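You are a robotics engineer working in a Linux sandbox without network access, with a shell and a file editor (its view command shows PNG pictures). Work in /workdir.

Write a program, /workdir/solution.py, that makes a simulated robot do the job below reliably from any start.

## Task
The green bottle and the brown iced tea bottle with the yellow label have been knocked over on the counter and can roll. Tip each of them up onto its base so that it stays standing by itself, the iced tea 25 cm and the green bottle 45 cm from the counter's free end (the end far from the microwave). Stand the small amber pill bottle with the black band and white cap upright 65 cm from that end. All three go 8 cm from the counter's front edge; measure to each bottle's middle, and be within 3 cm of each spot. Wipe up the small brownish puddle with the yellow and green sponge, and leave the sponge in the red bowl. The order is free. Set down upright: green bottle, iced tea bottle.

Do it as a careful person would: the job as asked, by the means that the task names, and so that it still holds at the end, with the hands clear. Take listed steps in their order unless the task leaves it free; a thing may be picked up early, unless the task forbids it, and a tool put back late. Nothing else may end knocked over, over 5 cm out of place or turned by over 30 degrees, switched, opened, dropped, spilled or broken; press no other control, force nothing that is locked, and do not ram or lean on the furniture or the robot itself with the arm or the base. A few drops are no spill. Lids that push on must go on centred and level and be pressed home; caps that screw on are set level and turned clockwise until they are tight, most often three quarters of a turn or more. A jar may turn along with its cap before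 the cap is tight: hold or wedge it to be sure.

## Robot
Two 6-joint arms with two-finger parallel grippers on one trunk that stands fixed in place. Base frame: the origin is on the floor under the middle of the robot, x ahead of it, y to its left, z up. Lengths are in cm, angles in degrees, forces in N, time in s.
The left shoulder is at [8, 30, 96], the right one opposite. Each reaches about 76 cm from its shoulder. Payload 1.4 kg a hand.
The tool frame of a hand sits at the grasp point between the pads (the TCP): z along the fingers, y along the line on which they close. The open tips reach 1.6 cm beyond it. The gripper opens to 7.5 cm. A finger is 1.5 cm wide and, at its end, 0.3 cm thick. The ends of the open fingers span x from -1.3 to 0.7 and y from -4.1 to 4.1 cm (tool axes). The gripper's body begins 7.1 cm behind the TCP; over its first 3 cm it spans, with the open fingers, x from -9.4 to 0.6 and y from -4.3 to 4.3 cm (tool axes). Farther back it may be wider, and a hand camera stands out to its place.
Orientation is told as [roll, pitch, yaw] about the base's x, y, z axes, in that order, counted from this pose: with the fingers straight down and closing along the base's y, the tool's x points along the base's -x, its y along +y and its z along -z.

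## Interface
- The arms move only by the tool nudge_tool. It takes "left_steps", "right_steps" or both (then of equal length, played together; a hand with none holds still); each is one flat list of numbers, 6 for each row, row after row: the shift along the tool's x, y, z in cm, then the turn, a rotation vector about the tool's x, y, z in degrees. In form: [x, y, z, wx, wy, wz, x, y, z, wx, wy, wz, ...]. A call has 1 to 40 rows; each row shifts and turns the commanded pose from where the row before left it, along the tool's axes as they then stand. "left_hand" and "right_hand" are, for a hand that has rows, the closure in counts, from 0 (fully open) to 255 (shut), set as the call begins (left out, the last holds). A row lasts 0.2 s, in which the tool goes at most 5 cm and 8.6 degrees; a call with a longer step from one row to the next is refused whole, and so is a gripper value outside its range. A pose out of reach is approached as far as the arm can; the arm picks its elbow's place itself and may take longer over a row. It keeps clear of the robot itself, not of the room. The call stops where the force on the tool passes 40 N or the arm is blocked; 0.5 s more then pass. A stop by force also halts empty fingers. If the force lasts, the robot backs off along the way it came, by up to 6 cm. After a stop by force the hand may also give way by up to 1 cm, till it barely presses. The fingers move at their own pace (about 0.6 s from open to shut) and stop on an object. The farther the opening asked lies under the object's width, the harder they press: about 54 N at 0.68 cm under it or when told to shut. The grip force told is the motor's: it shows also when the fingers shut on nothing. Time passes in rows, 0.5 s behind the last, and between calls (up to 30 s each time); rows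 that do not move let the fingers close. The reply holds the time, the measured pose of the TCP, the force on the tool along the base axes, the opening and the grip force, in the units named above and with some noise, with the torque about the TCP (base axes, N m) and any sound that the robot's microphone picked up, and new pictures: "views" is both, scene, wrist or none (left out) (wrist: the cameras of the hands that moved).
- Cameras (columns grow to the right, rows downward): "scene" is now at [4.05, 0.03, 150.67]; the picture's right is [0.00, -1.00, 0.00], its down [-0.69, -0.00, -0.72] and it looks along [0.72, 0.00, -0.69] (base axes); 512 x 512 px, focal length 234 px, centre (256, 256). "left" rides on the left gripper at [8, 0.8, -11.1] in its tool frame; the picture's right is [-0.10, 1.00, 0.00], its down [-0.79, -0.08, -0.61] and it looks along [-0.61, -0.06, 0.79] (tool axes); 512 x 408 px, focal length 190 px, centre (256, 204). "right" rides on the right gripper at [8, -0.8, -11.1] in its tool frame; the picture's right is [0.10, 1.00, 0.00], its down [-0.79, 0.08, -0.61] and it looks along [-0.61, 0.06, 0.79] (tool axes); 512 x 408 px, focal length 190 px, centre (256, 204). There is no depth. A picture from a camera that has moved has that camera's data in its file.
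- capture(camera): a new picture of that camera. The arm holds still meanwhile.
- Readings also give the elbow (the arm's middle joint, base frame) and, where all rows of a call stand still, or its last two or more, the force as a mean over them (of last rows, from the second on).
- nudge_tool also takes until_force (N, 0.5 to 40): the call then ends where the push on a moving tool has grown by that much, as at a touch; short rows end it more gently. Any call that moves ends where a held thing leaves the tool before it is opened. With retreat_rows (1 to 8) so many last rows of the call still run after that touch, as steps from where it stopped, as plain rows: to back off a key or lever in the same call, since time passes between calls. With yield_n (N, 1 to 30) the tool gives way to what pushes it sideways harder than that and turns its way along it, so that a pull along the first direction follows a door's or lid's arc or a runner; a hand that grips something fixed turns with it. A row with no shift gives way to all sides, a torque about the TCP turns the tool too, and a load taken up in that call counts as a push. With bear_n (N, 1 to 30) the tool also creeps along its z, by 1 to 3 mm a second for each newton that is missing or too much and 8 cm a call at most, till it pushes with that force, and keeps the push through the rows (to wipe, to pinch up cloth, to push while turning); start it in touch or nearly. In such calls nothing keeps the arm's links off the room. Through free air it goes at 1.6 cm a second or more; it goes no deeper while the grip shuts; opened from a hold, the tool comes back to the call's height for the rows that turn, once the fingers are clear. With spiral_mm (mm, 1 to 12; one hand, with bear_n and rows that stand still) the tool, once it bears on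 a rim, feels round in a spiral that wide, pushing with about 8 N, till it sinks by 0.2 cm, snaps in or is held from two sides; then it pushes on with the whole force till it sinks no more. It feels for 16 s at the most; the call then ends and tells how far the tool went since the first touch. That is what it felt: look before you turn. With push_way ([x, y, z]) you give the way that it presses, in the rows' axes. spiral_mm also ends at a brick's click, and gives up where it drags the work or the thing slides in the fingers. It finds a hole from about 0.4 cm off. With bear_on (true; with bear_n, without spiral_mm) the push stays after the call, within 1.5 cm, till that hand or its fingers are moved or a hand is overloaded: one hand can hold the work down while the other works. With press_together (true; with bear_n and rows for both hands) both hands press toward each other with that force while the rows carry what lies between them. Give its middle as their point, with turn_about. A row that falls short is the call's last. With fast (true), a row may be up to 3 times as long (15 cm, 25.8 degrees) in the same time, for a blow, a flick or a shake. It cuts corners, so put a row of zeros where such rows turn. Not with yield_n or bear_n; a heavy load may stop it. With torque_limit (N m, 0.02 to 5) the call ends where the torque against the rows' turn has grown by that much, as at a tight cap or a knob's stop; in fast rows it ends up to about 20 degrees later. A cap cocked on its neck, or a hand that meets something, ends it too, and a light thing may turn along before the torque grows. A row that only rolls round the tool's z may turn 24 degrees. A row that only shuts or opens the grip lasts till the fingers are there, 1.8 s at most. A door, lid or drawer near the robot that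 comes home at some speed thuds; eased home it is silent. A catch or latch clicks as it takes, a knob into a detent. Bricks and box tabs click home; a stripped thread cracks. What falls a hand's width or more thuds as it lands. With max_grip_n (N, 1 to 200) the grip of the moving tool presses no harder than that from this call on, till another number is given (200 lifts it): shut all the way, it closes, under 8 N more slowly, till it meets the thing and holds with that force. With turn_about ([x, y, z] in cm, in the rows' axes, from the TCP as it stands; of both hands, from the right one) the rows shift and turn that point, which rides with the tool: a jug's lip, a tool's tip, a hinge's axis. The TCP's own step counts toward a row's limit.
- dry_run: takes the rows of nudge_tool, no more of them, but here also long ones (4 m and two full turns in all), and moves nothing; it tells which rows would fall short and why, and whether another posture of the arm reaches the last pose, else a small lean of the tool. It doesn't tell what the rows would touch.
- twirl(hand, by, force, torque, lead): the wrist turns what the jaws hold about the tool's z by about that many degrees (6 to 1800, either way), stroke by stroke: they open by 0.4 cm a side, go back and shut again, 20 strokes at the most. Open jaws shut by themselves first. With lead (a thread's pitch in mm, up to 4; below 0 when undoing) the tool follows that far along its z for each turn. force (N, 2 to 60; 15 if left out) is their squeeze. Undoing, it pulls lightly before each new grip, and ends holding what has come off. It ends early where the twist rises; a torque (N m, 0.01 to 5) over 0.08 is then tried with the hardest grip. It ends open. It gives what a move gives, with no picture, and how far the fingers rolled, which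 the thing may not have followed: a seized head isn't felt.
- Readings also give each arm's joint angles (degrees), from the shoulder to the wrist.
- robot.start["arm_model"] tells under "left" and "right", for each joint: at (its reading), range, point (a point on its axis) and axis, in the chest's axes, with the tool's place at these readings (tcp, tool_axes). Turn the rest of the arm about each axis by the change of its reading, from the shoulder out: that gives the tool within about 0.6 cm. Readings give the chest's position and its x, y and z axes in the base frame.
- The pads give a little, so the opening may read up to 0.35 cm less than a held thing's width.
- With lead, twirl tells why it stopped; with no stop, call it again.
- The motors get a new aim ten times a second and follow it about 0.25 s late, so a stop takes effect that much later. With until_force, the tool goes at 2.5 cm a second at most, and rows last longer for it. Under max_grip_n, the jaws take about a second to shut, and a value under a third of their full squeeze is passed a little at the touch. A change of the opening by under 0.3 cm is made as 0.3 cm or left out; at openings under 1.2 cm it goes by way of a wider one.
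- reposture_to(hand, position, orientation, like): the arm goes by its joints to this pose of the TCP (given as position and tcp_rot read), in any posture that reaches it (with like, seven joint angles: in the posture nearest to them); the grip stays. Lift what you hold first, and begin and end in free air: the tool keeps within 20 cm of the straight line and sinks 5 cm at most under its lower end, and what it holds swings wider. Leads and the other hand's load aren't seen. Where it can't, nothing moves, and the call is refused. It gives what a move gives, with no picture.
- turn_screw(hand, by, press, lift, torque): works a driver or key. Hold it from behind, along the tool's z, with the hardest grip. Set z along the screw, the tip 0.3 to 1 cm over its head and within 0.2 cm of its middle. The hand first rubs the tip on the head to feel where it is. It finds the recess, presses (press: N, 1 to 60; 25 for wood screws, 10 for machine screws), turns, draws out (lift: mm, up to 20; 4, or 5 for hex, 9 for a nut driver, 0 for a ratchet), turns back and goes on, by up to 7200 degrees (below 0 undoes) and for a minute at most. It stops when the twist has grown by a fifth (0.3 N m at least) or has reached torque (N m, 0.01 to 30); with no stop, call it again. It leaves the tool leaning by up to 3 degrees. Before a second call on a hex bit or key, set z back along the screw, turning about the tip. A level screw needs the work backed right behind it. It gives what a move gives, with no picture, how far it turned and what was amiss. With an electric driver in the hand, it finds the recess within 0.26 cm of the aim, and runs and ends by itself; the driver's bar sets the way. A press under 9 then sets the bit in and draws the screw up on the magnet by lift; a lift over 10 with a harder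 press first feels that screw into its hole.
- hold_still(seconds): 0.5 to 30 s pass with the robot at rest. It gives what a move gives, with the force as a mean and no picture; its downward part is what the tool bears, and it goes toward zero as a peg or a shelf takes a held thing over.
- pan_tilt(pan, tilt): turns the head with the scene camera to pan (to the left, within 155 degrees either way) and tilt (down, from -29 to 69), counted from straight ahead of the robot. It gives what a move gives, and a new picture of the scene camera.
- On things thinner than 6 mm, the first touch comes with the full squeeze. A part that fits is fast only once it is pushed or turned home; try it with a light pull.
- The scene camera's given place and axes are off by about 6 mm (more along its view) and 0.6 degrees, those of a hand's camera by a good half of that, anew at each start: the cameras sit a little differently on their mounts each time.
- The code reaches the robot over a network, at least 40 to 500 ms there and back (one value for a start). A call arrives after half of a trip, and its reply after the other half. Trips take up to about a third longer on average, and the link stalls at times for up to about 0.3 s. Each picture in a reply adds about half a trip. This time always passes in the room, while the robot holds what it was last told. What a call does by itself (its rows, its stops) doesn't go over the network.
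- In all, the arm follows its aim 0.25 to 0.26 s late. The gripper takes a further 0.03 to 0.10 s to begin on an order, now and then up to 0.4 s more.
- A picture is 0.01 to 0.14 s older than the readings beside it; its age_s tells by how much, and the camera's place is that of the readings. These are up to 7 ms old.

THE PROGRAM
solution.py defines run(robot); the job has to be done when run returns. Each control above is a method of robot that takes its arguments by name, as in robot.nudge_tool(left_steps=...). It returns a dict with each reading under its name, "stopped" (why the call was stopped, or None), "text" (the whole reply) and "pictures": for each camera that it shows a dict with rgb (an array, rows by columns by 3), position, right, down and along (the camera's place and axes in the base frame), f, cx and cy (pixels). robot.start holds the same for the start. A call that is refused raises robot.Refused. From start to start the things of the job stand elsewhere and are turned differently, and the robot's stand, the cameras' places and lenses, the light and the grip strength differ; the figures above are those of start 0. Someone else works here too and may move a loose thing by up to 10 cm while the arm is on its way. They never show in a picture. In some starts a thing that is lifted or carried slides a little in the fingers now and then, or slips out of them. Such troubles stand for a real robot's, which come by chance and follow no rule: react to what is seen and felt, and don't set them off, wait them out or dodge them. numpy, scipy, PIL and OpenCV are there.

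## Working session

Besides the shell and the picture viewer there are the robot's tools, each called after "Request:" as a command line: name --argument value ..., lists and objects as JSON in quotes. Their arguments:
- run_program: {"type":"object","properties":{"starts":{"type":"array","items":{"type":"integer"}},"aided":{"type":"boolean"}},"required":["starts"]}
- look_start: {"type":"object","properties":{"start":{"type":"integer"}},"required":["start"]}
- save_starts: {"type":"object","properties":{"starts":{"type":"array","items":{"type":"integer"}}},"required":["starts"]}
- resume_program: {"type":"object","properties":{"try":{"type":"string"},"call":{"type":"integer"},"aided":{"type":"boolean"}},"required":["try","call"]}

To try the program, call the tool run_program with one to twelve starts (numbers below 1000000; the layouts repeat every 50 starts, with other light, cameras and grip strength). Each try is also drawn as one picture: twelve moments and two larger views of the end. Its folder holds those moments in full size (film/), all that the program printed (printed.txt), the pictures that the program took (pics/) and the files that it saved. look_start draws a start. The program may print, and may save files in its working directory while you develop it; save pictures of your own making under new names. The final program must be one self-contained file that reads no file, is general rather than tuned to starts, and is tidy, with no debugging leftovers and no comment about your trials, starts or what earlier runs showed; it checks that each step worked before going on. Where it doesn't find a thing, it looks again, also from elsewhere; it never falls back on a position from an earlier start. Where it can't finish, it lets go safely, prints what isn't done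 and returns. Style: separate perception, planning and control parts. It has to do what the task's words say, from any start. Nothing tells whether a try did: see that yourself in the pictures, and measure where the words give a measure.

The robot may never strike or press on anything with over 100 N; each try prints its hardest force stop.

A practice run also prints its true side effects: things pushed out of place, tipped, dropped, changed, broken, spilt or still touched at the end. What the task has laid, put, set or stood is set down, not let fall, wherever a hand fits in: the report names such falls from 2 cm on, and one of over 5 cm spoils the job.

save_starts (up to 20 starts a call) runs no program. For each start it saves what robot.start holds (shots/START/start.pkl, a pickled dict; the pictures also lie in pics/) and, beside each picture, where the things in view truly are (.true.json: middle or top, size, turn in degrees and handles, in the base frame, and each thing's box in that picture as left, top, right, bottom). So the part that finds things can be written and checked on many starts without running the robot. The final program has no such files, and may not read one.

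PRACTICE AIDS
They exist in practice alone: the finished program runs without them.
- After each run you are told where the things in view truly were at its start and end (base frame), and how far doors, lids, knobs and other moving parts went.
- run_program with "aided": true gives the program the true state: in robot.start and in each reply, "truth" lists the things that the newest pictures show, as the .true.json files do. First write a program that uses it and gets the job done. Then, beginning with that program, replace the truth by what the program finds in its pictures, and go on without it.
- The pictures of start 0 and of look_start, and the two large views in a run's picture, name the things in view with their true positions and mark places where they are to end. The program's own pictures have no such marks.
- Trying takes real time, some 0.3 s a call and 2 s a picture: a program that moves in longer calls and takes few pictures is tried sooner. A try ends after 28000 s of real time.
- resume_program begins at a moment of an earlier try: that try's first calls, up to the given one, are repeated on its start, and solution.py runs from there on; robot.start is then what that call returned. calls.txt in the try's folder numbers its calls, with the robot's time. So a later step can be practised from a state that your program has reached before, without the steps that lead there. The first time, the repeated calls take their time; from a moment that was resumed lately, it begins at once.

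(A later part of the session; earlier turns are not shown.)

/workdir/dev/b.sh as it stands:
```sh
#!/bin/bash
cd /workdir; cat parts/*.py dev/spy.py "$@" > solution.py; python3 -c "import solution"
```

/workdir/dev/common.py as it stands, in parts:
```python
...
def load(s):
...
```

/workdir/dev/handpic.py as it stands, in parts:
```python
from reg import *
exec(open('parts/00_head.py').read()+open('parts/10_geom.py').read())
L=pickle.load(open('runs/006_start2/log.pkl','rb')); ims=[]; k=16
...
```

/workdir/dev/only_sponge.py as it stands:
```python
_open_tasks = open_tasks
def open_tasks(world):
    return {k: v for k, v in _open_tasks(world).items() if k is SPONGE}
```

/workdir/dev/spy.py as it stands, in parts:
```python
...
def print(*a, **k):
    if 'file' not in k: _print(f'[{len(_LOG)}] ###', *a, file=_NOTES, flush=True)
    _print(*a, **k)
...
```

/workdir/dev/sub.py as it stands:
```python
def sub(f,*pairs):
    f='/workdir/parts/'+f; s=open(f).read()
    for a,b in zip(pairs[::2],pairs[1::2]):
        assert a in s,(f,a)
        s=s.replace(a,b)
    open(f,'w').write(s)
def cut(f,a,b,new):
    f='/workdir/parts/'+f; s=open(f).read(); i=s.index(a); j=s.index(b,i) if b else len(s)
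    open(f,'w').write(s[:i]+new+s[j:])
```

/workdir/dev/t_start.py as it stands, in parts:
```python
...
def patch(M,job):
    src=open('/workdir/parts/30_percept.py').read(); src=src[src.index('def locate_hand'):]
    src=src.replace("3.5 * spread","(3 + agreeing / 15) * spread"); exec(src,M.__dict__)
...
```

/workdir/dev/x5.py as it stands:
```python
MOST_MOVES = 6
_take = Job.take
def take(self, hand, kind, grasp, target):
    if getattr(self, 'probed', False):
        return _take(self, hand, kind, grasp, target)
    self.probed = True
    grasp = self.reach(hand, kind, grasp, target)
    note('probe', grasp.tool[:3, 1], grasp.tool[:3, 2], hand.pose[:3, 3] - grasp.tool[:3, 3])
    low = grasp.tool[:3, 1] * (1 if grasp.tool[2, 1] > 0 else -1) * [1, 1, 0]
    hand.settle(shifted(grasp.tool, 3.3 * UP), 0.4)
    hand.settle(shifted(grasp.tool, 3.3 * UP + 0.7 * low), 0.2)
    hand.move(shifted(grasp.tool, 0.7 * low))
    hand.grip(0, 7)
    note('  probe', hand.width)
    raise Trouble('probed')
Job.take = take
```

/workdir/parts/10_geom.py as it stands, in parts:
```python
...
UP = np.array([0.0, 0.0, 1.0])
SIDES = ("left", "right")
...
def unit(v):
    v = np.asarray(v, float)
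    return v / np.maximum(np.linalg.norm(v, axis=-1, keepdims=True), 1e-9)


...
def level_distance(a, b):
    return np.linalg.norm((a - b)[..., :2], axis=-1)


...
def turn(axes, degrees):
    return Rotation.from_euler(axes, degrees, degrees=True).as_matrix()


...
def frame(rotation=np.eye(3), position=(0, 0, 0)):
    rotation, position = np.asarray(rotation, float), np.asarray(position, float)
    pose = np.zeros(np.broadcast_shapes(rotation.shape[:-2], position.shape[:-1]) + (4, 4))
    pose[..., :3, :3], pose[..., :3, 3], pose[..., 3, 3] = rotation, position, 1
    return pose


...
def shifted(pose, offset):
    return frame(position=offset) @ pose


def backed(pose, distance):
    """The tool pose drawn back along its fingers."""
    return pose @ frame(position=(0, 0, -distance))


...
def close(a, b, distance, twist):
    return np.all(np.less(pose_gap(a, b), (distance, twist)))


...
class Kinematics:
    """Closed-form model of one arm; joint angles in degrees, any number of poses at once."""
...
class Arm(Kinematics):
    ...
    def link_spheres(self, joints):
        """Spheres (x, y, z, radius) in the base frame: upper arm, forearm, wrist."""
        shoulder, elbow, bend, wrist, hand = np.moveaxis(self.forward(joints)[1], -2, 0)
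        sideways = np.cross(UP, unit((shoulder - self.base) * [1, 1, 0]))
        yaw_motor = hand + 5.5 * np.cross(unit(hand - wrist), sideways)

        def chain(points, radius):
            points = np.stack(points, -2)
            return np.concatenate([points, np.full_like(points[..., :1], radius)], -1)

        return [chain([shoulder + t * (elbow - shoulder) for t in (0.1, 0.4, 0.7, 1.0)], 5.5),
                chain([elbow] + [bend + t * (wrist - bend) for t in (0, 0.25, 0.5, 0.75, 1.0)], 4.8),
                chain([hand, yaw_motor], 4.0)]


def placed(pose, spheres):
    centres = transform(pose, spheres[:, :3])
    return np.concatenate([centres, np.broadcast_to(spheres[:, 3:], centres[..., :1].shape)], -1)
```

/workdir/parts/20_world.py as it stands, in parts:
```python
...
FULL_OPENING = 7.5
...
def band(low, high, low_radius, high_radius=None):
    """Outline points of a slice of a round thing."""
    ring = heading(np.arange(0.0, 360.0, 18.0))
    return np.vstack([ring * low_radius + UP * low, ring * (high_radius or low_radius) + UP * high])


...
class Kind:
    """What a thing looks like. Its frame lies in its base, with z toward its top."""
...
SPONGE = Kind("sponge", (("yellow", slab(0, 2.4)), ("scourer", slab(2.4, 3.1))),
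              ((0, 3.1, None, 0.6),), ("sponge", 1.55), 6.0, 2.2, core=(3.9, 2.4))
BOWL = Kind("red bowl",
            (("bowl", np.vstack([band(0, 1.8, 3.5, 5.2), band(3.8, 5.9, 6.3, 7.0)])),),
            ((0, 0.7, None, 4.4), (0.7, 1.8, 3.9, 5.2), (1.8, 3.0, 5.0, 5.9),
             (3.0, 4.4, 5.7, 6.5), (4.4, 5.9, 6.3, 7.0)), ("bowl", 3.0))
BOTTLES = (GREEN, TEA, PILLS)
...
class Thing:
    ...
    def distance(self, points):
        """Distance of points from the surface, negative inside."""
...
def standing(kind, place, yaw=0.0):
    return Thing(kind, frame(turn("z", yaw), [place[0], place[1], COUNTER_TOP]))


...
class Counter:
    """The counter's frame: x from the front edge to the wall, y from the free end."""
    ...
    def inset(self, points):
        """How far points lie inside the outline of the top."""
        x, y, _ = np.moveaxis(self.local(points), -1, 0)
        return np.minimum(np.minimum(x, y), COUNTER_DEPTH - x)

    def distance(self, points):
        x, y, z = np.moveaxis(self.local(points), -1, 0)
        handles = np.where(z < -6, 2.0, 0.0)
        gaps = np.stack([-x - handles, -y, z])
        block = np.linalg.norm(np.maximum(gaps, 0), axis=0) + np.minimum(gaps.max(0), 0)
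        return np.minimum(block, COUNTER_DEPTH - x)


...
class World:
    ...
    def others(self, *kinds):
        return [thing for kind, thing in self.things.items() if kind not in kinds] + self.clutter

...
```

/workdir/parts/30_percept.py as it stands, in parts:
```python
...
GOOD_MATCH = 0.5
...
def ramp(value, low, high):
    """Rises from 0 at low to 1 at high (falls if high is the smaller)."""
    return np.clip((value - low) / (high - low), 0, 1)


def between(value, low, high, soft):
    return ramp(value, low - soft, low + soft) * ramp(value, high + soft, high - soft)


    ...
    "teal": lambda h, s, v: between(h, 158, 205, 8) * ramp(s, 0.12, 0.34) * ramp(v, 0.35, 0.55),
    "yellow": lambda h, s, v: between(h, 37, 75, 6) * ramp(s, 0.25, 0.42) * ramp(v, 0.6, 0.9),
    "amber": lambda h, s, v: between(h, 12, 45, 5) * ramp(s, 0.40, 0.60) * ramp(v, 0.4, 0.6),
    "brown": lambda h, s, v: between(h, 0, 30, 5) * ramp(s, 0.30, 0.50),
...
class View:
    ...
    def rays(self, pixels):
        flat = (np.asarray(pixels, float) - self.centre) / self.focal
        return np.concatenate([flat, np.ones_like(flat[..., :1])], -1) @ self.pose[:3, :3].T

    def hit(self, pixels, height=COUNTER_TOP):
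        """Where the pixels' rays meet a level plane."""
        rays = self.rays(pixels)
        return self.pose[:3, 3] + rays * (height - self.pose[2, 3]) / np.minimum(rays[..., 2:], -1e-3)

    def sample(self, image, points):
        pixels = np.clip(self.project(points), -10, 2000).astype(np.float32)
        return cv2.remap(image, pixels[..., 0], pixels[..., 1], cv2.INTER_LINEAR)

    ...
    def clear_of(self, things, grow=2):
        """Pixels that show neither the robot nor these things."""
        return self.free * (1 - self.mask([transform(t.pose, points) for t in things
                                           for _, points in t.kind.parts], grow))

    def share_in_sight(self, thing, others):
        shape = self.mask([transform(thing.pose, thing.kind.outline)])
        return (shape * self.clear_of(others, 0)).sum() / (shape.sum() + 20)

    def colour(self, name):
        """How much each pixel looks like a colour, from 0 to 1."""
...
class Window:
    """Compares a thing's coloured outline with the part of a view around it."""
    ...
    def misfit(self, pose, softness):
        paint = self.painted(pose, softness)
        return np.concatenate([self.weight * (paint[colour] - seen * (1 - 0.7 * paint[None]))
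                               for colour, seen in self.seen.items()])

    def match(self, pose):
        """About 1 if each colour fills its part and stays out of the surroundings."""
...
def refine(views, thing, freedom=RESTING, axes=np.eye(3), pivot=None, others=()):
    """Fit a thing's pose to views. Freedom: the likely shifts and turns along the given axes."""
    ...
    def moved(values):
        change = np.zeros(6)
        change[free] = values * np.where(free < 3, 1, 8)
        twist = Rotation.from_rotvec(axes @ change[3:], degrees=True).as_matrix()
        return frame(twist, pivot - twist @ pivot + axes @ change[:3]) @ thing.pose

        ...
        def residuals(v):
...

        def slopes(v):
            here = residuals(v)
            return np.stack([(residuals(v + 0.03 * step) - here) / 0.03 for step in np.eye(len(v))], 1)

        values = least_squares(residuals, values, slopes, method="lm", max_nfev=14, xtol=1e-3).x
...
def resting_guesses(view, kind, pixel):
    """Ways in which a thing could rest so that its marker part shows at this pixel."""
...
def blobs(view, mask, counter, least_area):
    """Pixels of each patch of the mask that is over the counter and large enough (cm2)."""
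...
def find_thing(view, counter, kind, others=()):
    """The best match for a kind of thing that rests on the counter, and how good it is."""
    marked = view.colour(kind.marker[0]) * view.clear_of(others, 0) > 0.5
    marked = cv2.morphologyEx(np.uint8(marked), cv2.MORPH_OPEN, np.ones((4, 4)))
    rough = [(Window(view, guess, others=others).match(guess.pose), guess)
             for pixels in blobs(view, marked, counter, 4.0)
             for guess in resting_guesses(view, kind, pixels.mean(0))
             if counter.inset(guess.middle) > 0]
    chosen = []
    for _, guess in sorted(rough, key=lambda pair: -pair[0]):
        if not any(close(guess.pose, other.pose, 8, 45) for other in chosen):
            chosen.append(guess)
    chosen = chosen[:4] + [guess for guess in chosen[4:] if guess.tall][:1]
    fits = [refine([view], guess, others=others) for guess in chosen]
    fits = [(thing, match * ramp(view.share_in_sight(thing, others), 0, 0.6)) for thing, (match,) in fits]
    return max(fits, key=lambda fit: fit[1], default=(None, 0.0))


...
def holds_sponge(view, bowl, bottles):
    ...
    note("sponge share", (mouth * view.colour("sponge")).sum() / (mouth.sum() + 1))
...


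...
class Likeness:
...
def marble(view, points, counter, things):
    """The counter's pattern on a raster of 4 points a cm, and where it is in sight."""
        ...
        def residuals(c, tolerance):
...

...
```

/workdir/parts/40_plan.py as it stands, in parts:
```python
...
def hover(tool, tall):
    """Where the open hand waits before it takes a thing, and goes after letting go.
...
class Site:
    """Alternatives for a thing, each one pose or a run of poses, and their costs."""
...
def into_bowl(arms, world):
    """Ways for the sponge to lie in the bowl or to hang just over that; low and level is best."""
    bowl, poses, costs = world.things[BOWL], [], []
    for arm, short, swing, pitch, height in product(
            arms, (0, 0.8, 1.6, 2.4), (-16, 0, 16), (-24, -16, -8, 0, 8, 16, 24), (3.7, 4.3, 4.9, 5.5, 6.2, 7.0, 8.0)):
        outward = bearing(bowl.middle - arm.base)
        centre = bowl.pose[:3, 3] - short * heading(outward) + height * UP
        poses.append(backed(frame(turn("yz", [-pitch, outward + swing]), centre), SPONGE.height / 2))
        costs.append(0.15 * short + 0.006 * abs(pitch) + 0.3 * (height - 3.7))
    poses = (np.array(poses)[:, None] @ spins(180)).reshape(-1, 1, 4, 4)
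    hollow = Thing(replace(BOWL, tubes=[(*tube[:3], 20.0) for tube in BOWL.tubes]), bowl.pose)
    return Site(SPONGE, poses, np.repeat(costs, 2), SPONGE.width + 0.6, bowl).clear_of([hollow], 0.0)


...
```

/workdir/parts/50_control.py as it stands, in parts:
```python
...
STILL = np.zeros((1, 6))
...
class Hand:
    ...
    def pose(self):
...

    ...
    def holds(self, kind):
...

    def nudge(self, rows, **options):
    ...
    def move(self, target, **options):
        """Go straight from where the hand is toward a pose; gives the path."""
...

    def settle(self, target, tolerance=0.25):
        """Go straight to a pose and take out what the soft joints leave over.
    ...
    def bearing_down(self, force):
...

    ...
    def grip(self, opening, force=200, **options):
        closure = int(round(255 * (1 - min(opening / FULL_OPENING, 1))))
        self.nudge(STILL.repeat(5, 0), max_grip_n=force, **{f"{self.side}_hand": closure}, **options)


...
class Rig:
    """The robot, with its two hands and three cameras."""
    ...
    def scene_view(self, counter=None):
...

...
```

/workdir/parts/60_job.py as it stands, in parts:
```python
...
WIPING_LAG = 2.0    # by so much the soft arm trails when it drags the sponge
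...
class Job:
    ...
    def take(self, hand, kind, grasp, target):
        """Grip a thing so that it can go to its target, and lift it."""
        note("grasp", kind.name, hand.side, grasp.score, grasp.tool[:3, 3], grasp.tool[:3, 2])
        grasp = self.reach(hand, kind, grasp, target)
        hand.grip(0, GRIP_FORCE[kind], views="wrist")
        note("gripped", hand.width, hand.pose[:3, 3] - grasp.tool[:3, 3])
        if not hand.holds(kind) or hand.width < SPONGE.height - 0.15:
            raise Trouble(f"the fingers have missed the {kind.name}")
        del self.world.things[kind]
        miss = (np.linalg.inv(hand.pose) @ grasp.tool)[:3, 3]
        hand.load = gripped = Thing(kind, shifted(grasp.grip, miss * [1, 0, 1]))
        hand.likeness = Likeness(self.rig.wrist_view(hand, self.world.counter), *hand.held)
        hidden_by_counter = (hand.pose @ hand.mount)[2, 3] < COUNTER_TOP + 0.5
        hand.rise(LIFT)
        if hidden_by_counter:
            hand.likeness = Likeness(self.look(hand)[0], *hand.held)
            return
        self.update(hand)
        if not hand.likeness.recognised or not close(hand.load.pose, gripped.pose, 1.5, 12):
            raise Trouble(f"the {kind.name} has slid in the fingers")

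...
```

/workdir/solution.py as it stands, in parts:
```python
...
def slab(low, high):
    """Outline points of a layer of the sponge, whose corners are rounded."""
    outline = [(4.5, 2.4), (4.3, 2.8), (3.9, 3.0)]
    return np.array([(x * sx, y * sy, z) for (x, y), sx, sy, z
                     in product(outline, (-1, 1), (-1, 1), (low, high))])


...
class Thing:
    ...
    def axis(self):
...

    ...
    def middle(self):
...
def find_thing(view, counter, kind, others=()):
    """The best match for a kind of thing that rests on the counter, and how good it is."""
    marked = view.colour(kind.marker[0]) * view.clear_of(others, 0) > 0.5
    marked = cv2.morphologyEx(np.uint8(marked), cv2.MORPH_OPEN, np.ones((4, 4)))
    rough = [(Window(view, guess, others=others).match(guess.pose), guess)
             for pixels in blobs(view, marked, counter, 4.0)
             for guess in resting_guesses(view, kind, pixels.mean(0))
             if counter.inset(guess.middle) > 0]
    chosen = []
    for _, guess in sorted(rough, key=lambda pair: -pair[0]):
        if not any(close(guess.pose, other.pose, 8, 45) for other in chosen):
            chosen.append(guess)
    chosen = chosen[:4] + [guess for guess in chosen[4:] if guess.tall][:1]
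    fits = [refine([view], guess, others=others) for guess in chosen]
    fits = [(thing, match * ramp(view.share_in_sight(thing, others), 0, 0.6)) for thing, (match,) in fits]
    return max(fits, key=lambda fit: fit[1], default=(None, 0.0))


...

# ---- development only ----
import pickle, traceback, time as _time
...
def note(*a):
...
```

View /workdir/view/m.png

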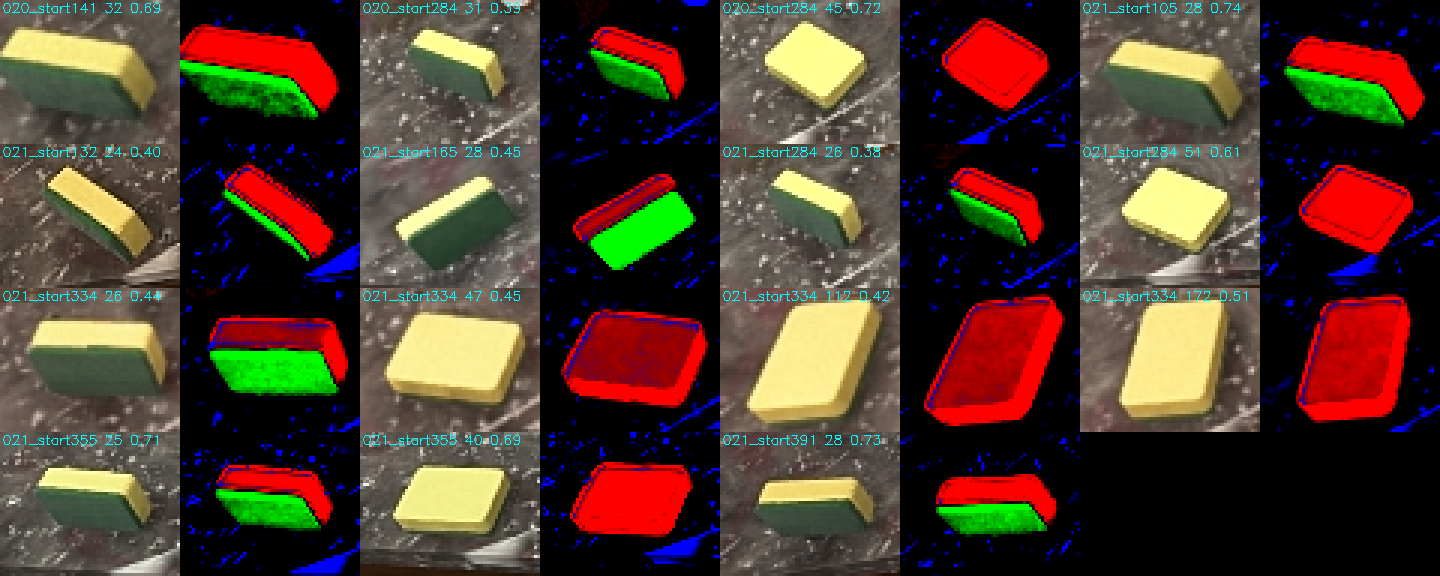

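```bash
cd /workdir; export OMP_NUM_THREADS=1; cat > dev/t_sp3.py <<'E'
import sys; sys.path.insert(0,'/workdir/dev')
import pickle,glob,cv2,numpy as np
np.set_printoptions(precision=2,suppress=True,linewidth=200)
sys.path.insert(0,'/workdir'); import solution as M
M.note=M.shot=lambda *a:None
class R: pass
for name,i,x,t,cp in pickle.load(open('/tmp/sp_cases.pkl','rb')):
    if (name,i) not in (('020_start284',31),('021_start132',24),('021_start284',26)): continue
    r=R(); r.start=x; rig=M.Rig(r); c=M.Counter(cp); view=rig.scene_view(c); kind=M.SPONGE
    marked = cv2.morphologyEx(np.uint8(view.colour('sponge')*view.free>.5), cv2.MORPH_OPEN, np.ones((4, 4)))
    for px in M.blobs(view,marked,c,4.0):
        g=sorted([(M.Window(view,g).match(g.pose),g) for g in M.resting_guesses(view,kind,px.mean(0))],key=lambda p:-p[0])
        near=np.linalg.norm(g[0][1].middle-t['centre'])<8
        print(name,len(px),g[0][1].middle,near,'%.2f'%g[0][0])
        if near:
            for m,q in g[:4]:
                f,(mm,)=M.refine([view],q); print('    %.2f'%m,q.axis,'-> %.2f'%mm,f.axis,f.middle-t['centre'])
E
python3 dev/t_sp3.py
```

```text
020_start284 76 [ 90.56 -38.04  94.05] False 0.37
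020_start284 392 [ 56.44 -14.42  94.05] False 0.17
020_start284 218 [47.89 19.09 94.05] True 0.31
    0.31 [ 0. -0. -1.] -> 0.30 [ 0. -0. -1.] [ 4.2  -0.13 -1.75]
    0.27 [ 0. -0. -1.] -> 0.29 [ 0. -0. -1.] [ 4.63 -0.15 -1.75]
    0.26 [-0.87  0.5  -0.  ] -> 0.62 [-0.87  0.49 -0.  ] [ 1.48 -0.34 -0.3 ]
    0.25 [ 0. -0. -1.] -> 0.27 [ 0. -0. -1.] [ 4.44 -0.24 -1.75]
021_start132 75 [ 84.12 -42.64  94.05] False 0.39
021_start132 192 [69.53 70.65 95.5 ] False 0.30
021_start132 291 [ 53.99 -19.07  94.05] False 0.37
021_start132 97 [ 42.83 -18.51  95.5 ] False 0.09
021_start132 322 [33.89 20.53 95.5 ] True 0.34
    0.34 [-0.87  0.5  -0.  ] -> 0.62 [-0.75  0.66 -0.  ] [ 0.51 -0.2  -0.3 ]
    0.30 [ 0. -0. -1.] -> 0.27 [ 0. -0. -1.] [ 1.98 -0.3  -1.75]
    0.28 [ 0. -0. -1.] -> 0.25 [ 0. -0. -1.] [ 2.43 -0.3  -1.75]
    0.25 [-0.5   0.87 -0.  ] -> 0.62 [-0.75  0.66 -0.  ] [ 0.51 -0.22 -0.3 ]
021_start284 81 [ 90.34 -37.9   94.05] False 0.37
021_start284 399 [ 56.4  -14.4   94.05] False 0.17
021_start284 212 [47.58 19.14 94.05] True 0.31
    0.31 [ 0. -0. -1.] -> 0.29 [ 0. -0. -1.] [ 3.74 -0.16 -1.75]
    0.30 [ 0. -0. -1.] -> 0.27 [ 0. -0. -1.] [ 4.62 -0.21 -1.75]
    0.24 [-0.5   0.87 -0.  ] -> 0.59 [-0.82  0.57 -0.  ] [ 1.36 -0.32 -0.3 ]
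    0.23 [-0.87  0.5  -0.  ] -> 0.60 [-0.83  0.56 -0.  ] [ 1.39 -0.31 -0.3 ]
```

```bash
cd /workdir/dev; export OMP_NUM_THREADS=1; python3 - <<'E'
from sub import *
sub('30_percept.py','''    "yellow": lambda h, s, v: between(h, 37, 75, 6) * ramp(s, 0.25, 0.42) * ramp(v, 0.6, 0.9),
''','''    "yellow": lambda h, s, v: (between(h, 37, 75, 6) * ramp(v, 0.6, 0.9)
                               * ramp(s + 0.08 * ramp(v, 1.9, 2.4), 0.25, 0.42)),
''',"for guess in chosen[4:] if guess.tall][:1]","for guess in chosen[4:] if guess.tall or guess.on_edge][:2]")
E
cd ..; dev/b.sh; cat > dev/t_sp4.py <<'E'
import sys; sys.path.insert(0,'/workdir/dev')
import pickle,glob,cv2,numpy as np,types
np.set_printoptions(precision=2,suppress=True,linewidth=200)
src=open('/workdir/solution.py').read(); src=src[:src.index('# ---- development only')]
if sys.argv[1]=='big': src=src.replace("[(4.5, 2.4), (4.3, 2.8), (3.9, 3.0)]","[(4.8, 2.7), (4.6, 3.1), (4.2, 3.3)]")
M=types.ModuleType('m'); sys.modules['m']=M; M.note=M.shot=lambda *a:None; exec(src,M.__dict__)
class R: pass
out={}
for name,i,x,t,cp in pickle.load(open('/tmp/sp_cases.pkl','rb')):
    if name[:3]=='020' and t['top_z']<96 and not name.endswith('284'): continue
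    r=R(); r.start=x; rig=M.Rig(r); c=M.Counter(cp); v=rig.scene_view(c)
    th,m=M.find_thing(v,c,M.SPONGE); ok=np.linalg.norm(th.middle-t['centre'])<3 and th.on_edge==(t['top_z']>97)
    out.setdefault('bad' if not ok else 'edge' if th.on_edge else 'up' if th.upright else 'down',[]).append(m)
    if ok: out.setdefault('false',[]).append(M.find_thing(v,c,M.SPONGE,[th])[1])
for k,v in out.items(): print(sys.argv[1],k,np.sort(v))
E
(python3 dev/t_sp4.py now > /tmp/a.txt & python3 dev/t_sp4.py big > /tmp/b.txt; wait); cat /tmp/a.txt /tmp/b.txt
```

```text
now edge [0.65 0.7  0.74 0.75 0.75 0.82 0.82]
now false [0.36 0.38 0.38 0.38 0.38 0.38 0.39 0.39 0.39 0.4  0.4  0.41 0.41 0.41 0.41 0.42 0.42 0.42 0.42 0.42 0.43 0.43 0.43 0.43 0.43 0.43 0.44 0.45 0.46 0.47 0.48 0.5 ]
now bad [0.38 0.4 ]
now down [0.59 0.75 0.75 0.78 0.78 0.79 0.8  0.8  0.81 0.86 0.89 0.9  0.91 0.94 0.95]
now up [0.87 0.87 0.87 0.88 0.88 0.89 0.89 0.9  0.91 0.91]
big edge [0.64 0.7  0.71 0.73 0.73 0.78 0.81]
big false [0.32 0.33 0.33 0.34 0.34 0.35 0.35 0.36 0.36 0.36 0.37 0.37 0.37 0.37 0.38 0.39 0.39 0.4  0.4  0.4  0.4  0.4  0.4  0.4  0.41 0.42 0.42 0.43 0.44 0.44 0.44 0.46]
big bad [0.37 0.38]
big down [0.62 0.84 0.85 0.86 0.86 0.89 0.89 0.89 0.93 0.94 0.95 0.97 0.97 0.98 0.98]
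big up [0.82 0.82 0.83 0.84 0.84 0.84 0.87 0.88 0.89 0.91]
```

```bash
cd /workdir; export OMP_NUM_THREADS=1; cat > /tmp/t3.py <<'E'
import sys,pickle,numpy as np,types
np.set_printoptions(precision=2,suppress=True,linewidth=200)
src=open('/workdir/solution.py').read(); src=src[:src.index('# ---- development only')]
src=src.replace("    chosen = chosen[:4] +","    print([(g.middle.round().tolist(),g.axis.round(1).tolist()) for g in chosen[:14]])\n    chosen = chosen[:4] +")
M=types.ModuleType('m'); sys.modules['m']=M; M.note=M.shot=lambda *a:None; exec(src,M.__dict__)
class R: pass
for name,i,x,t,cp in pickle.load(open('/tmp/sp_cases.pkl','rb')):
    if (name,i) not in (('020_start284',31),('021_start284',26)): continue
    r=R(); r.start=x; rig=M.Rig(r); c=M.Counter(cp); v=rig.scene_view(c)
    print(M.find_thing(v,c,M.SPONGE)[1])
E
python3 /tmp/t3.py
```

```text
[([90.0, -38.0, 94.0], [0.0, -0.0, -1.0]), ([90.0, -38.0, 94.0], [0.0, -0.0, -1.0]), ([90.0, -38.0, 94.0], [0.0, 0.0, -1.0]), ([88.0, -37.0, 96.0], [0.0, -1.0, 0.0]), ([88.0, -37.0, 96.0], [0.9, 0.5, 0.0]), ([48.0, 19.0, 94.0], [0.0, -0.0, -1.0]), ([88.0, -37.0, 96.0], [0.9, -0.5, 0.0]), ([47.0, 19.0, 96.0], [-0.9, 0.5, -0.0]), ([47.0, 19.0, 96.0], [0.9, -0.5, 0.0]), ([56.0, -14.0, 94.0], [0.0, 0.0, 1.0]), ([47.0, 19.0, 96.0], [-0.9, -0.5, -0.0]), ([55.0, -14.0, 96.0], [-0.5, 0.9, -0.0]), ([88.0, -37.0, 96.0], [-0.9, -0.5, -0.0]), ([48.0, 19.0, 94.0], [0.0, 0.0, -1.0])]
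0.39793047308921814
[([90.0, -38.0, 94.0], [0.0, -0.0, -1.0]), ([90.0, -38.0, 94.0], [0.0, -0.0, -1.0]), ([90.0, -38.0, 94.0], [0.0, 0.0, -1.0]), ([88.0, -37.0, 96.0], [0.0, -1.0, 0.0]), ([88.0, -37.0, 96.0], [0.9, 0.5, 0.0]), ([48.0, 20.0, 94.0], [0.0, -0.0, -1.0]), ([88.0, -37.0, 96.0], [0.9, -0.5, 0.0]), ([47.0, 19.0, 96.0], [0.9, -0.5, 0.0]), ([48.0, 20.0, 94.0], [0.0, -0.0, -1.0]), ([47.0, 19.0, 96.0], [-0.9, 0.5, -0.0]), ([56.0, -14.0, 94.0], [0.0, 0.0, 1.0]), ([88.0, -37.0, 96.0], [-0.9, -0.5, -0.0]), ([47.0, 19.0, 96.0], [-0.9, -0.5, -0.0]), ([55.0, -14.0, 96.0], [0.0, 1.0, -0.0])]
0.38316506147384644
```

```bash
cd /workdir/dev; export OMP_NUM_THREADS=1; python3 - <<'E'
from sub import *
sub('30_percept.py','''             if counter.inset(guess.middle) > 0]
''','''             if counter.inset(guess.middle) > 0 and (kind is BOWL or within_reach(guess.middle))]
''')
sub('10_geom.py','''def placed(pose, spheres):''','''def within_reach(place):
    return min(level_distance(place, Kinematics(side).base) for side in SIDES) < 76


def placed(pose, spheres):''')
E
cd ..; dev/b.sh; python3 dev/t_sp4.py now > /tmp/a.txt & cat dev/t_scene.py | head -30; wait; cat /tmp/a.txt
```

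```text
from common import *
for s in ALL[int(sys.argv[1])::int(sys.argv[2])]:
    d,T,C=load(s); p=d['pictures']['scene']; t0=time.time()
    v=View(p,camera_pose(p),robot_parts(d)); c=find_counter(v)
    if c is None: print(s,'no counter'); c=C
    v=View(p,camera_pose(p),robot_parts(d),c)
    out='%4d'%s; F=find_things(v,c,{})
    for k in KINDS:
        vis=(v.mask([transform(T[k].pose,k.outline)])*v.free).sum()/(v.mask([transform(T[k].pose,k.outline)]).sum()+1)
        if k not in F: out+=' | none (vis %.1f)      '%vis; continue
        t=F[k]; m=Window(v,t).match(t.pose)
        e=c.local(t.middle)-C.local(T[k].middle); a=angle_between(t.axis,T[k].axis) if k is not SPONGE else 90-abs(90-angle_between(t.pose[:3,0],T[k].pose[:3,0]))
        out+=' |%s %.2f %4.1f %4.1f %3.0f%s'%(k.name[0],m,e[0],e[1],a,'!!(%.1f)'%vis if a>12 or np.hypot(*e[:2])>3.5 else '')
    print(out,'%.1fs'%(time.time()-t0),flush=True)
now edge [0.64 0.65 0.66 0.7  0.74 0.75 0.75 0.82 0.82]
now false [0.28 0.28 0.3  0.3  0.3  0.3  0.3  0.31 0.31 0.31 0.31 0.31 0.31 0.31 0.32 0.32 0.32 0.32 0.32 0.33 0.35 0.35 0.35 0.35 0.35 0.36 0.36 0.36 0.36 0.36 0.36 0.36 0.39 0.41]
now down [0.59 0.75 0.78 0.78 0.79 0.79 0.8  0.8  0.81 0.86 0.89 0.9  0.91 0.94 0.95]
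now up [0.87 0.87 0.87 0.88 0.88 0.89 0.89 0.9  0.91 0.91]
```

```bash
cd /workdir; export OMP_NUM_THREADS=1; cat > dev/final.sh <<'E'
#!/bin/bash
cd /workdir; cat parts/*.py | grep -v '^ *\(note\|shot\)(\|: note(' > solution.py; python3 -B -c "import solution"
E
chmod +x dev/final.sh; dev/final.sh; grep -n "note\|shot" solution.py; awk 'length>100{print NR": "length": "$0}' solution.py; python3 -m pyflakes solution.py 2>&1 | head; grep -n "field\|minimize" solution.py
```

```text
236: 101:                 chain([elbow] + [bend + t * (wrist - bend) for t in (0, 0.25, 0.5, 0.75, 1.0)], 4.8),
390: 110:     return standing(Kind("obstacle", ((None, band(0, height, radius)),), ((0, height, None, radius),)), place)
483: 103:     x, y = np.meshgrid(np.arange(*x_range, 1 / per_cm), np.arange(*y_range, 1 / per_cm), indexing="ij")
538: 102:         return self.pose[:3, 3] + rays * (height - self.pose[2, 3]) / np.minimum(rays[..., 2:], -1e-3)
618: 114:     plain = (view.sample(view.colour("vivid"), points) < 0.5) & (view.sample(view.colour("sponge"), points) < 0.8)
695: 104:             scores.append(inside @ seen / (inside.sum() + 1) - 1.5 * around @ seen / (around.sum() + 1))
721: 101:             return np.concatenate([w.misfit(moved(v), softness) for w in windows] + [2 * v / spread])
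725: 103:             return np.stack([(residuals(v + 0.03 * step) - here) / 0.03 for step in np.eye(len(v))], 1)
749: 104:         area = stats[n, cv2.CC_STAT_AREA] * (np.linalg.norm(place - view.pose[:3, 3]) / view.focal) ** 2
768: 106:     fits = [(thing, match * ramp(view.share_in_sight(thing, others), 0, 0.6)) for thing, (match,) in fits]
773: 103:     """The known things and the others that a view shows; a better match has first claim to a place."""
779: 105:             if match > GOOD_MATCH and all(other.distance(thing.middle) > 0 for other in things.values()):
781: 108:         if BOWL in things and holds_sponge(view, things[BOWL], [things[k] for k in BOTTLES if k in things]):
867: 110:             alike = sum((view.sample(slope, points) * look).sum((1, 2)) for slope, look in zip(slopes, looks))
868: 110:             return alike / (np.square(looks).sum() + 10) - 0.004 * np.linalg.norm(changes / self.STEP, axis=1)
920: 101:     (near, near_seen), (far, far_seen) = (marble(v, points, counter, things) for v in (wrist, scene))
961: 101:             return np.concatenate([(gap / 0.3 * np.sqrt(np.log1p(size) / size)).ravel(), c / spread])
1123: 101:     return np.minimum((inside * (fall > 0.3) * np.clip(reach, 0, 35) ** 2 / fall).sum(-1) / 12000, 1)
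1128: 109:     ends = np.array([shifted(backed(tool, back), rise * UP) for back, rise in product((7, 4, 1), (5, 8, 2))])
1208: 118:             scores = scores - 2 * np.maximum(np.linalg.norm(tools[:, 0, :3, :3] - like[:3, :3], axis=(1, 2)) - 0.1, 0)
1229: 103:     grip_point = shifted(grip_point, 0.06 * np.abs(angles[:, 1:2]) * UP)    # room for the lower finger
1273: 119:             arms, (0, 0.8, 1.6, 2.4), (-16, 0, 16), (-24, -16, -8, 0, 8, 16, 24), (3.7, 4.3, 4.9, 5.5, 6.2, 7.0, 8.0)):
1276: 101:         poses.append(backed(frame(turn("yz", [-pitch, outward + swing]), centre), SPONGE.height / 2))
1280: 101:     return Site(SPONGE, poses, np.repeat(costs, 2), SPONGE.width + 0.6, bowl).clear_of([hollow], 0.0)
1300: 106:     return Site(SPONGE, np.array(runs), np.array(costs), SPONGE.width).clear_of(world.others(SPONGE), 1.5)
1316: 107:     return Site(kind, (site.poses @ alike).reshape(-1, 1, 4, 4), site.costs.repeat(len(alike))), len(alike)
1502: 101:         self.nudge(STILL.repeat(5, 0), max_grip_n=force, **{f"{self.side}_hand": closure}, **options)
1512: 101:     size = np.maximum(np.linalg.norm(fine[:, :3], axis=1), np.linalg.norm(fine[:, 3:], axis=1) / 2.4)
1625: 102:         """The first wrist views look steeply at the marble, and show how far off the readings are."""
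1680: 107:             if tall != self.world.things[kind].tall or not close(hand.pose, hover(grasp.tool, tall), 3, 8):
1762: 101:             hand.move(shifted(hand.pose, stroke + WIPING_LAG * unit(stroke)), **hand.bearing_down(3))
1815: 106:                 if attempt == 0 and hand.load and hand.holds(hand.load.kind) and hand.likeness.recognised:
python3.13: No module named pyflakes
5:from dataclasses import dataclass, field, replace
11:from scipy.optimize import least_squares, minimize
```

```bash
cd /workdir/dev; export OMP_NUM_THREADS=1; cp -r ../parts ../old/parts_ctx8b; python3 - <<'E'
from sub import *
sub('00_head.py','dataclass, field, replace','dataclass, replace','least_squares, minimize','least_squares')
sub('10_geom.py','''        return [chain([shoulder + t * (elbow - shoulder) for t in (0.1, 0.4, 0.7, 1.0)], 5.5),
                chain([elbow] + [bend + t * (wrist - bend) for t in (0, 0.25, 0.5, 0.75, 1.0)], 4.8),
''','''        return [chain([shoulder + t * (elbow - shoulder) for t in np.linspace(0.1, 1, 4)], 5.5),
                chain([elbow] + [bend + t * (wrist - bend) for t in np.linspace(0, 1, 5)], 4.8),
''')
sub('20_world.py','''    return standing(Kind("obstacle", ((None, band(0, height, radius)),), ((0, height, None, radius),)), place)
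''','''    kind = Kind("obstacle", ((None, band(0, height, radius)),), ((0, height, None, radius),))
    return standing(kind, place)
''')
sub('30_percept.py','''    x, y = np.meshgrid(np.arange(*x_range, 1 / per_cm), np.arange(*y_range, 1 / per_cm), indexing="ij")
''','''    x, y = np.meshgrid(*(np.arange(*ends, 1 / per_cm) for ends in (x_range, y_range)),
                       indexing="ij")
''','''        rays = self.rays(pixels)
        return self.pose[:3, 3] + rays * (height - self.pose[2, 3]) / np.minimum(rays[..., 2:], -1e-3)
''','''        eye, rays = self.pose[:3, 3], self.rays(pixels)
        return eye + rays * (height - eye[2]) / np.minimum(rays[..., 2:], -1e-3)
''','''    plain = (view.sample(view.colour("vivid"), points) < 0.5) & (view.sample(view.colour("sponge"), points) < 0.8)
''','''    plain = ((view.sample(view.colour("vivid"), points) < 0.5)
             & (view.sample(view.colour("sponge"), points) < 0.8))
''','''            scores.append(inside @ seen / (inside.sum() + 1) - 1.5 * around @ seen / (around.sum() + 1))
''','''            scores.append(inside @ seen / (inside.sum() + 1)
                          - 1.5 * around @ seen / (around.sum() + 1))
''','''            return np.concatenate([w.misfit(moved(v), softness) for w in windows] + [2 * v / spread])
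''','''            misfits = [window.misfit(moved(v), softness) for window in windows]
            return np.concatenate(misfits + [2 * v / spread])
''','''            here = residuals(v)
            return np.stack([(residuals(v + 0.03 * step) - here) / 0.03 for step in np.eye(len(v))], 1)
''','''            here, steps = residuals(v), 0.03 * np.eye(len(v))
            return np.stack([(residuals(v + step) - here) / 0.03 for step in steps], 1)
''','''        area = stats[n, cv2.CC_STAT_AREA] * (np.linalg.norm(place - view.pose[:3, 3]) / view.focal) ** 2
''','''        per_cm = view.focal / np.linalg.norm(place - view.pose[:3, 3])
        area = stats[n, cv2.CC_STAT_AREA] / per_cm**2
''','''    fits = [(thing, match * ramp(view.share_in_sight(thing, others), 0, 0.6)) for thing, (match,) in fits]
''','''    fits = [(thing, match * ramp(view.share_in_sight(thing, others), 0, 0.6))
            for thing, (match,) in fits]
''','''    """The known things and the others that a view shows; a better match has first claim to a place."""
''','''    """The known things and the others in a view; a better match has first claim to a place."""
''','''            if match > GOOD_MATCH and all(other.distance(thing.middle) > 0 for other in things.values()):
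                things[thing.kind] = thing
        if BOWL in things and holds_sponge(view, things[BOWL], [things[k] for k in BOTTLES if k in things]):
''','''            if match > GOOD_MATCH and all(t.distance(thing.middle) > 0 for t in things.values()):
                things[thing.kind] = thing
        bottles = [things[kind] for kind in BOTTLES if kind in things]
        if BOWL in things and holds_sponge(view, things[BOWL], bottles):
''','''            alike = sum((view.sample(slope, points) * look).sum((1, 2)) for slope, look in zip(slopes, looks))
            return alike / (np.square(looks).sum() + 10) - 0.004 * np.linalg.norm(changes / self.STEP, axis=1)
''','''            alike = sum((view.sample(slope, points) * look).sum((1, 2))
                        for slope, look in zip(slopes, looks))
            unlikely = 0.004 * np.linalg.norm(changes / self.STEP, axis=1)
            return alike / (np.square(looks).sum() + 10) - unlikely
''','''    (near, near_seen), (far, far_seen) = (marble(v, points, counter, things) for v in (wrist, scene))
''','''    near, near_seen = marble(wrist, points, counter, things)
    far, far_seen = marble(scene, points, counter, things)
''','''            return np.concatenate([(gap / 0.3 * np.sqrt(np.log1p(size) / size)).ravel(), c / spread])
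''','''            return np.append(gap / 0.3 * np.sqrt(np.log1p(size) / size), c / spread)
''')
sub('40_plan.py','''    return np.minimum((inside * (fall > 0.3) * np.clip(reach, 0, 35) ** 2 / fall).sum(-1) / 12000, 1)
''','''    area = (inside * (fall > 0.3) * np.clip(reach, 0, 35) ** 2 / fall).sum(-1)
    return np.minimum(area / 12000, 1)
''','''    ends = np.array([shifted(backed(tool, back), rise * UP) for back, rise in product((7, 4, 1), (5, 8, 2))])
''','''    ends = np.array([shifted(backed(tool, back), rise * UP)
                     for back, rise in product((7, 4, 1), (5, 8, 2))])
''','''            scores = scores - 2 * np.maximum(np.linalg.norm(tools[:, 0, :3, :3] - like[:3, :3], axis=(1, 2)) - 0.1, 0)
''','''            unlike = np.linalg.norm(tools[:, 0, :3, :3] - like[:3, :3], axis=(1, 2))
            scores = scores - 2 * np.maximum(unlike - 0.1, 0)
''','''    grip_point = shifted(grip_point, 0.06 * np.abs(angles[:, 1:2]) * UP)    # room for the lower finger
''','''    room_for_lower_finger = 0.06 * np.abs(angles[:, 1:2])
    grip_point = shifted(grip_point, room_for_lower_finger * UP)
''','''    for arm, short, swing, pitch, height in product(
            arms, (0, 0.8, 1.6, 2.4), (-16, 0, 16), (-24, -16, -8, 0, 8, 16, 24), (3.7, 4.3, 4.9, 5.5, 6.2, 7.0, 8.0)):
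''','''    for arm, short, swing, pitch, height in product(
            arms, (0, 0.8, 1.6, 2.4), (-16, 0, 16), range(-24, 25, 8),
            (3.7, 4.3, 4.9, 5.5, 6.2, 7.0, 8.0)):
''','''        poses.append(backed(frame(turn("yz", [-pitch, outward + swing]), centre), SPONGE.height / 2))
''','''        rotation = turn("yz", [-pitch, outward + swing])
        poses.append(backed(frame(rotation, centre), SPONGE.height / 2))
''','''    return Site(SPONGE, poses, np.repeat(costs, 2), SPONGE.width + 0.6, bowl).clear_of([hollow], 0.0)
''','''    site = Site(SPONGE, poses, np.repeat(costs, 2), SPONGE.width + 0.6, bowl)
    return site.clear_of([hollow], 0.0)
''','''    return Site(SPONGE, np.array(runs), np.array(costs), SPONGE.width).clear_of(world.others(SPONGE), 1.5)
''','''    site = Site(SPONGE, np.array(runs), np.array(costs), SPONGE.width)
    return site.clear_of(world.others(SPONGE), 1.5)
''','''    return Site(kind, (site.poses @ alike).reshape(-1, 1, 4, 4), site.costs.repeat(len(alike))), len(alike)
''','''    poses = (site.poses @ alike).reshape(-1, 1, 4, 4)
    return Site(kind, poses, site.costs.repeat(len(alike))), len(alike)
''')
sub('50_control.py','''        closure = int(round(255 * (1 - min(opening / FULL_OPENING, 1))))
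        self.nudge(STILL.repeat(5, 0), max_grip_n=force, **{f"{self.side}_hand": closure}, **options)
''','''        options[f"{self.side}_hand"] = int(round(255 * (1 - min(opening / FULL_OPENING, 1))))
        self.nudge(STILL.repeat(5, 0), max_grip_n=force, **options)
''','''    size = np.maximum(np.linalg.norm(fine[:, :3], axis=1), np.linalg.norm(fine[:, 3:], axis=1) / 2.4)
''','''    size = (np.linalg.norm(fine.reshape(-1, 2, 3), axis=2) / [1, 2.4]).max(1)
''')
sub('60_job.py','"""The first wrist views look steeply at the marble, and show how far off the readings are."""','"""The first wrist views look steeply at the marble and show the readings\' error."""',
'''            if tall != self.world.things[kind].tall or not close(hand.pose, hover(grasp.tool, tall), 3, 8):
                continue
            hand.settle(hover(grasp.tool, tall), 0.3 if tall else 0.6)
''','''            waiting = hover(grasp.tool, tall)
            if tall != self.world.things[kind].tall or not close(hand.pose, waiting, 3, 8):
                continue
            hand.settle(waiting, 0.3 if tall else 0.6)
''','''            hand.move(shifted(hand.pose, stroke + WIPING_LAG * unit(stroke)), **hand.bearing_down(3))
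''','''            stroke += WIPING_LAG * unit(stroke)
            hand.move(shifted(hand.pose, stroke), **hand.bearing_down(3))
''','''                if attempt == 0 and hand.load and hand.holds(hand.load.kind) and hand.likeness.recognised:
''','''                laden = hand.load and hand.holds(hand.load.kind) and hand.likeness.recognised
                if attempt == 0 and laden:
''','''        if not hand.holds(kind) or hand.width < SPONGE.height - 0.15:
''','''        tipped_up = kind is SPONGE and hand.width < SPONGE.height + 0.2
        if tipped_up or not hand.holds(kind):
''')
E
cd ..; dev/final.sh; awk 'length>100{print NR": "length": "$0}' solution.py; wc -l solution.py; python3 - <<'E'
import ast,re
src=open('/workdir/solution.py').read(); t=ast.parse(src)
names=[n.name for n in ast.walk(t) if isinstance(n,(ast.FunctionDef,ast.ClassDef))]+[x.id for n in t.body if isinstance(n,ast.Assign) for tt in n.targets for x in ast.walk(tt) if isinstance(x,ast.Name)]
print([n for n in set(names) if len(re.findall(r'\b'+n+r'\b',src))<2])
E
cat dev/rep.py
```

```text
1887 solution.py
[]
from common import *
def note(*a): print(*a)
def shot(*a): pass
class Fake:
    def __init__(s,start): s.start=start
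def open_run(name):
    start,LOG=pickle.load(open(f'/workdir/runs/{name}/log.pkl','rb'))
    return Rig(Fake(start)),[None]+[r for _,_,r in LOG],[None]+[k for _,k,_ in LOG]
def truth(r):
    t=r.get('truth') or []
    if isinstance(t,dict): t=t['things']
    return {x['name']:x for x in t}
NAME={TEA:'iced tea bottle',GREEN:'green bottle',PILLS:'pill bottle',SPONGE:'sponge',BOWL:'red bowl'}
CAP={TEA:'lid',GREEN:'green bottle cap',PILLS:'pill bottle cap'}
def true_thing(r,kind):
    t=r.get('truth') or []; t=t['things'] if isinstance(t,dict) else t
    b=[x for x in t if x['name']==NAME[kind]]
    if not b: return None
    c=np.array(b[0]['centre'])
    if kind not in CAP: return Thing(kind,frame(position=c-UP*kind.height/2))
    caps=[np.array(x['centre']) for x in t if x['name']==CAP[kind] and np.linalg.norm(np.array(x['centre'])-c)<12]
    if not caps: return None
    ax=unit(caps[0]-c); return Thing(kind,axis_frame(ax,c-ax*(kind.height/2-0.15)))
```

```bash
cd /workdir; export OMP_NUM_THREADS=1; cat > dev/t_same.py <<'E'
import sys,pickle,glob,types,numpy as np,hashlib
parts,run=sys.argv[1:3]
src=''.join(open(f).read() for f in sorted(glob.glob(parts+'/*.py')))+''.join(open(f).read() for f in sys.argv[3:])
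M=types.ModuleType('m'); sys.modules['m']=M; M.note=M.shot=lambda *a:None; exec(src,M.__dict__)
start,LOG=pickle.load(open(f'/workdir/runs/{run}/log.pkl','rb'))
class Stop(BaseException): pass
class R:
    Refused=KeyError; n=0
    def __getattr__(s,k):
        def f(**a):
            key=lambda a:sorted(x for x in a)
            m=next((m for m in range(s.n,min(s.n+4,len(LOG))) if LOG[m][0]==k and key(LOG[m][1])==key(a)),None)
            print(k,{x:(np.round(np.reshape(v,(-1,6)).sum(0),3).tolist() if 'steps' in x else v) for x,v in sorted(a.items()) if x!='push_way'})
            if m is None:
                s.miss=s.__dict__.get('miss',0)+1
                if s.miss>25: raise Stop
                return LOG[s.n-1][2]
            s.n=m+1; return LOG[m][2]
        return f
r=R(); r.start=start
try: M.run(r)
except Stop: print('stop',r.n,len(LOG))
E
(timeout 280 python3 dev/t_same.py old/parts_ctx8b 021_start105 dev/only_sponge.py dev/x5.py > /tmp/a.txt 2>&1 & timeout 280 python3 dev/t_same.py parts 021_start105 dev/only_sponge.py dev/x5.py > /tmp/b.txt 2>&1; wait); wc -l /tmp/a.txt /tmp/b.txt; diff /tmp/a.txt /tmp/b.txt | head -8; tail -3 /tmp/b.txt | cut -c1-200
```

```text
  113 /tmp/a.txt
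  113 /tmp/b.txt
  226 total
While clearing away: the left hand did not arrive
nudge_tool {'right_steps': [0.142, -0.098, 0.018, 0.554, 0.299, -0.697]}
Not done: the puddle is not wiped up, and the sponge is not put away
```

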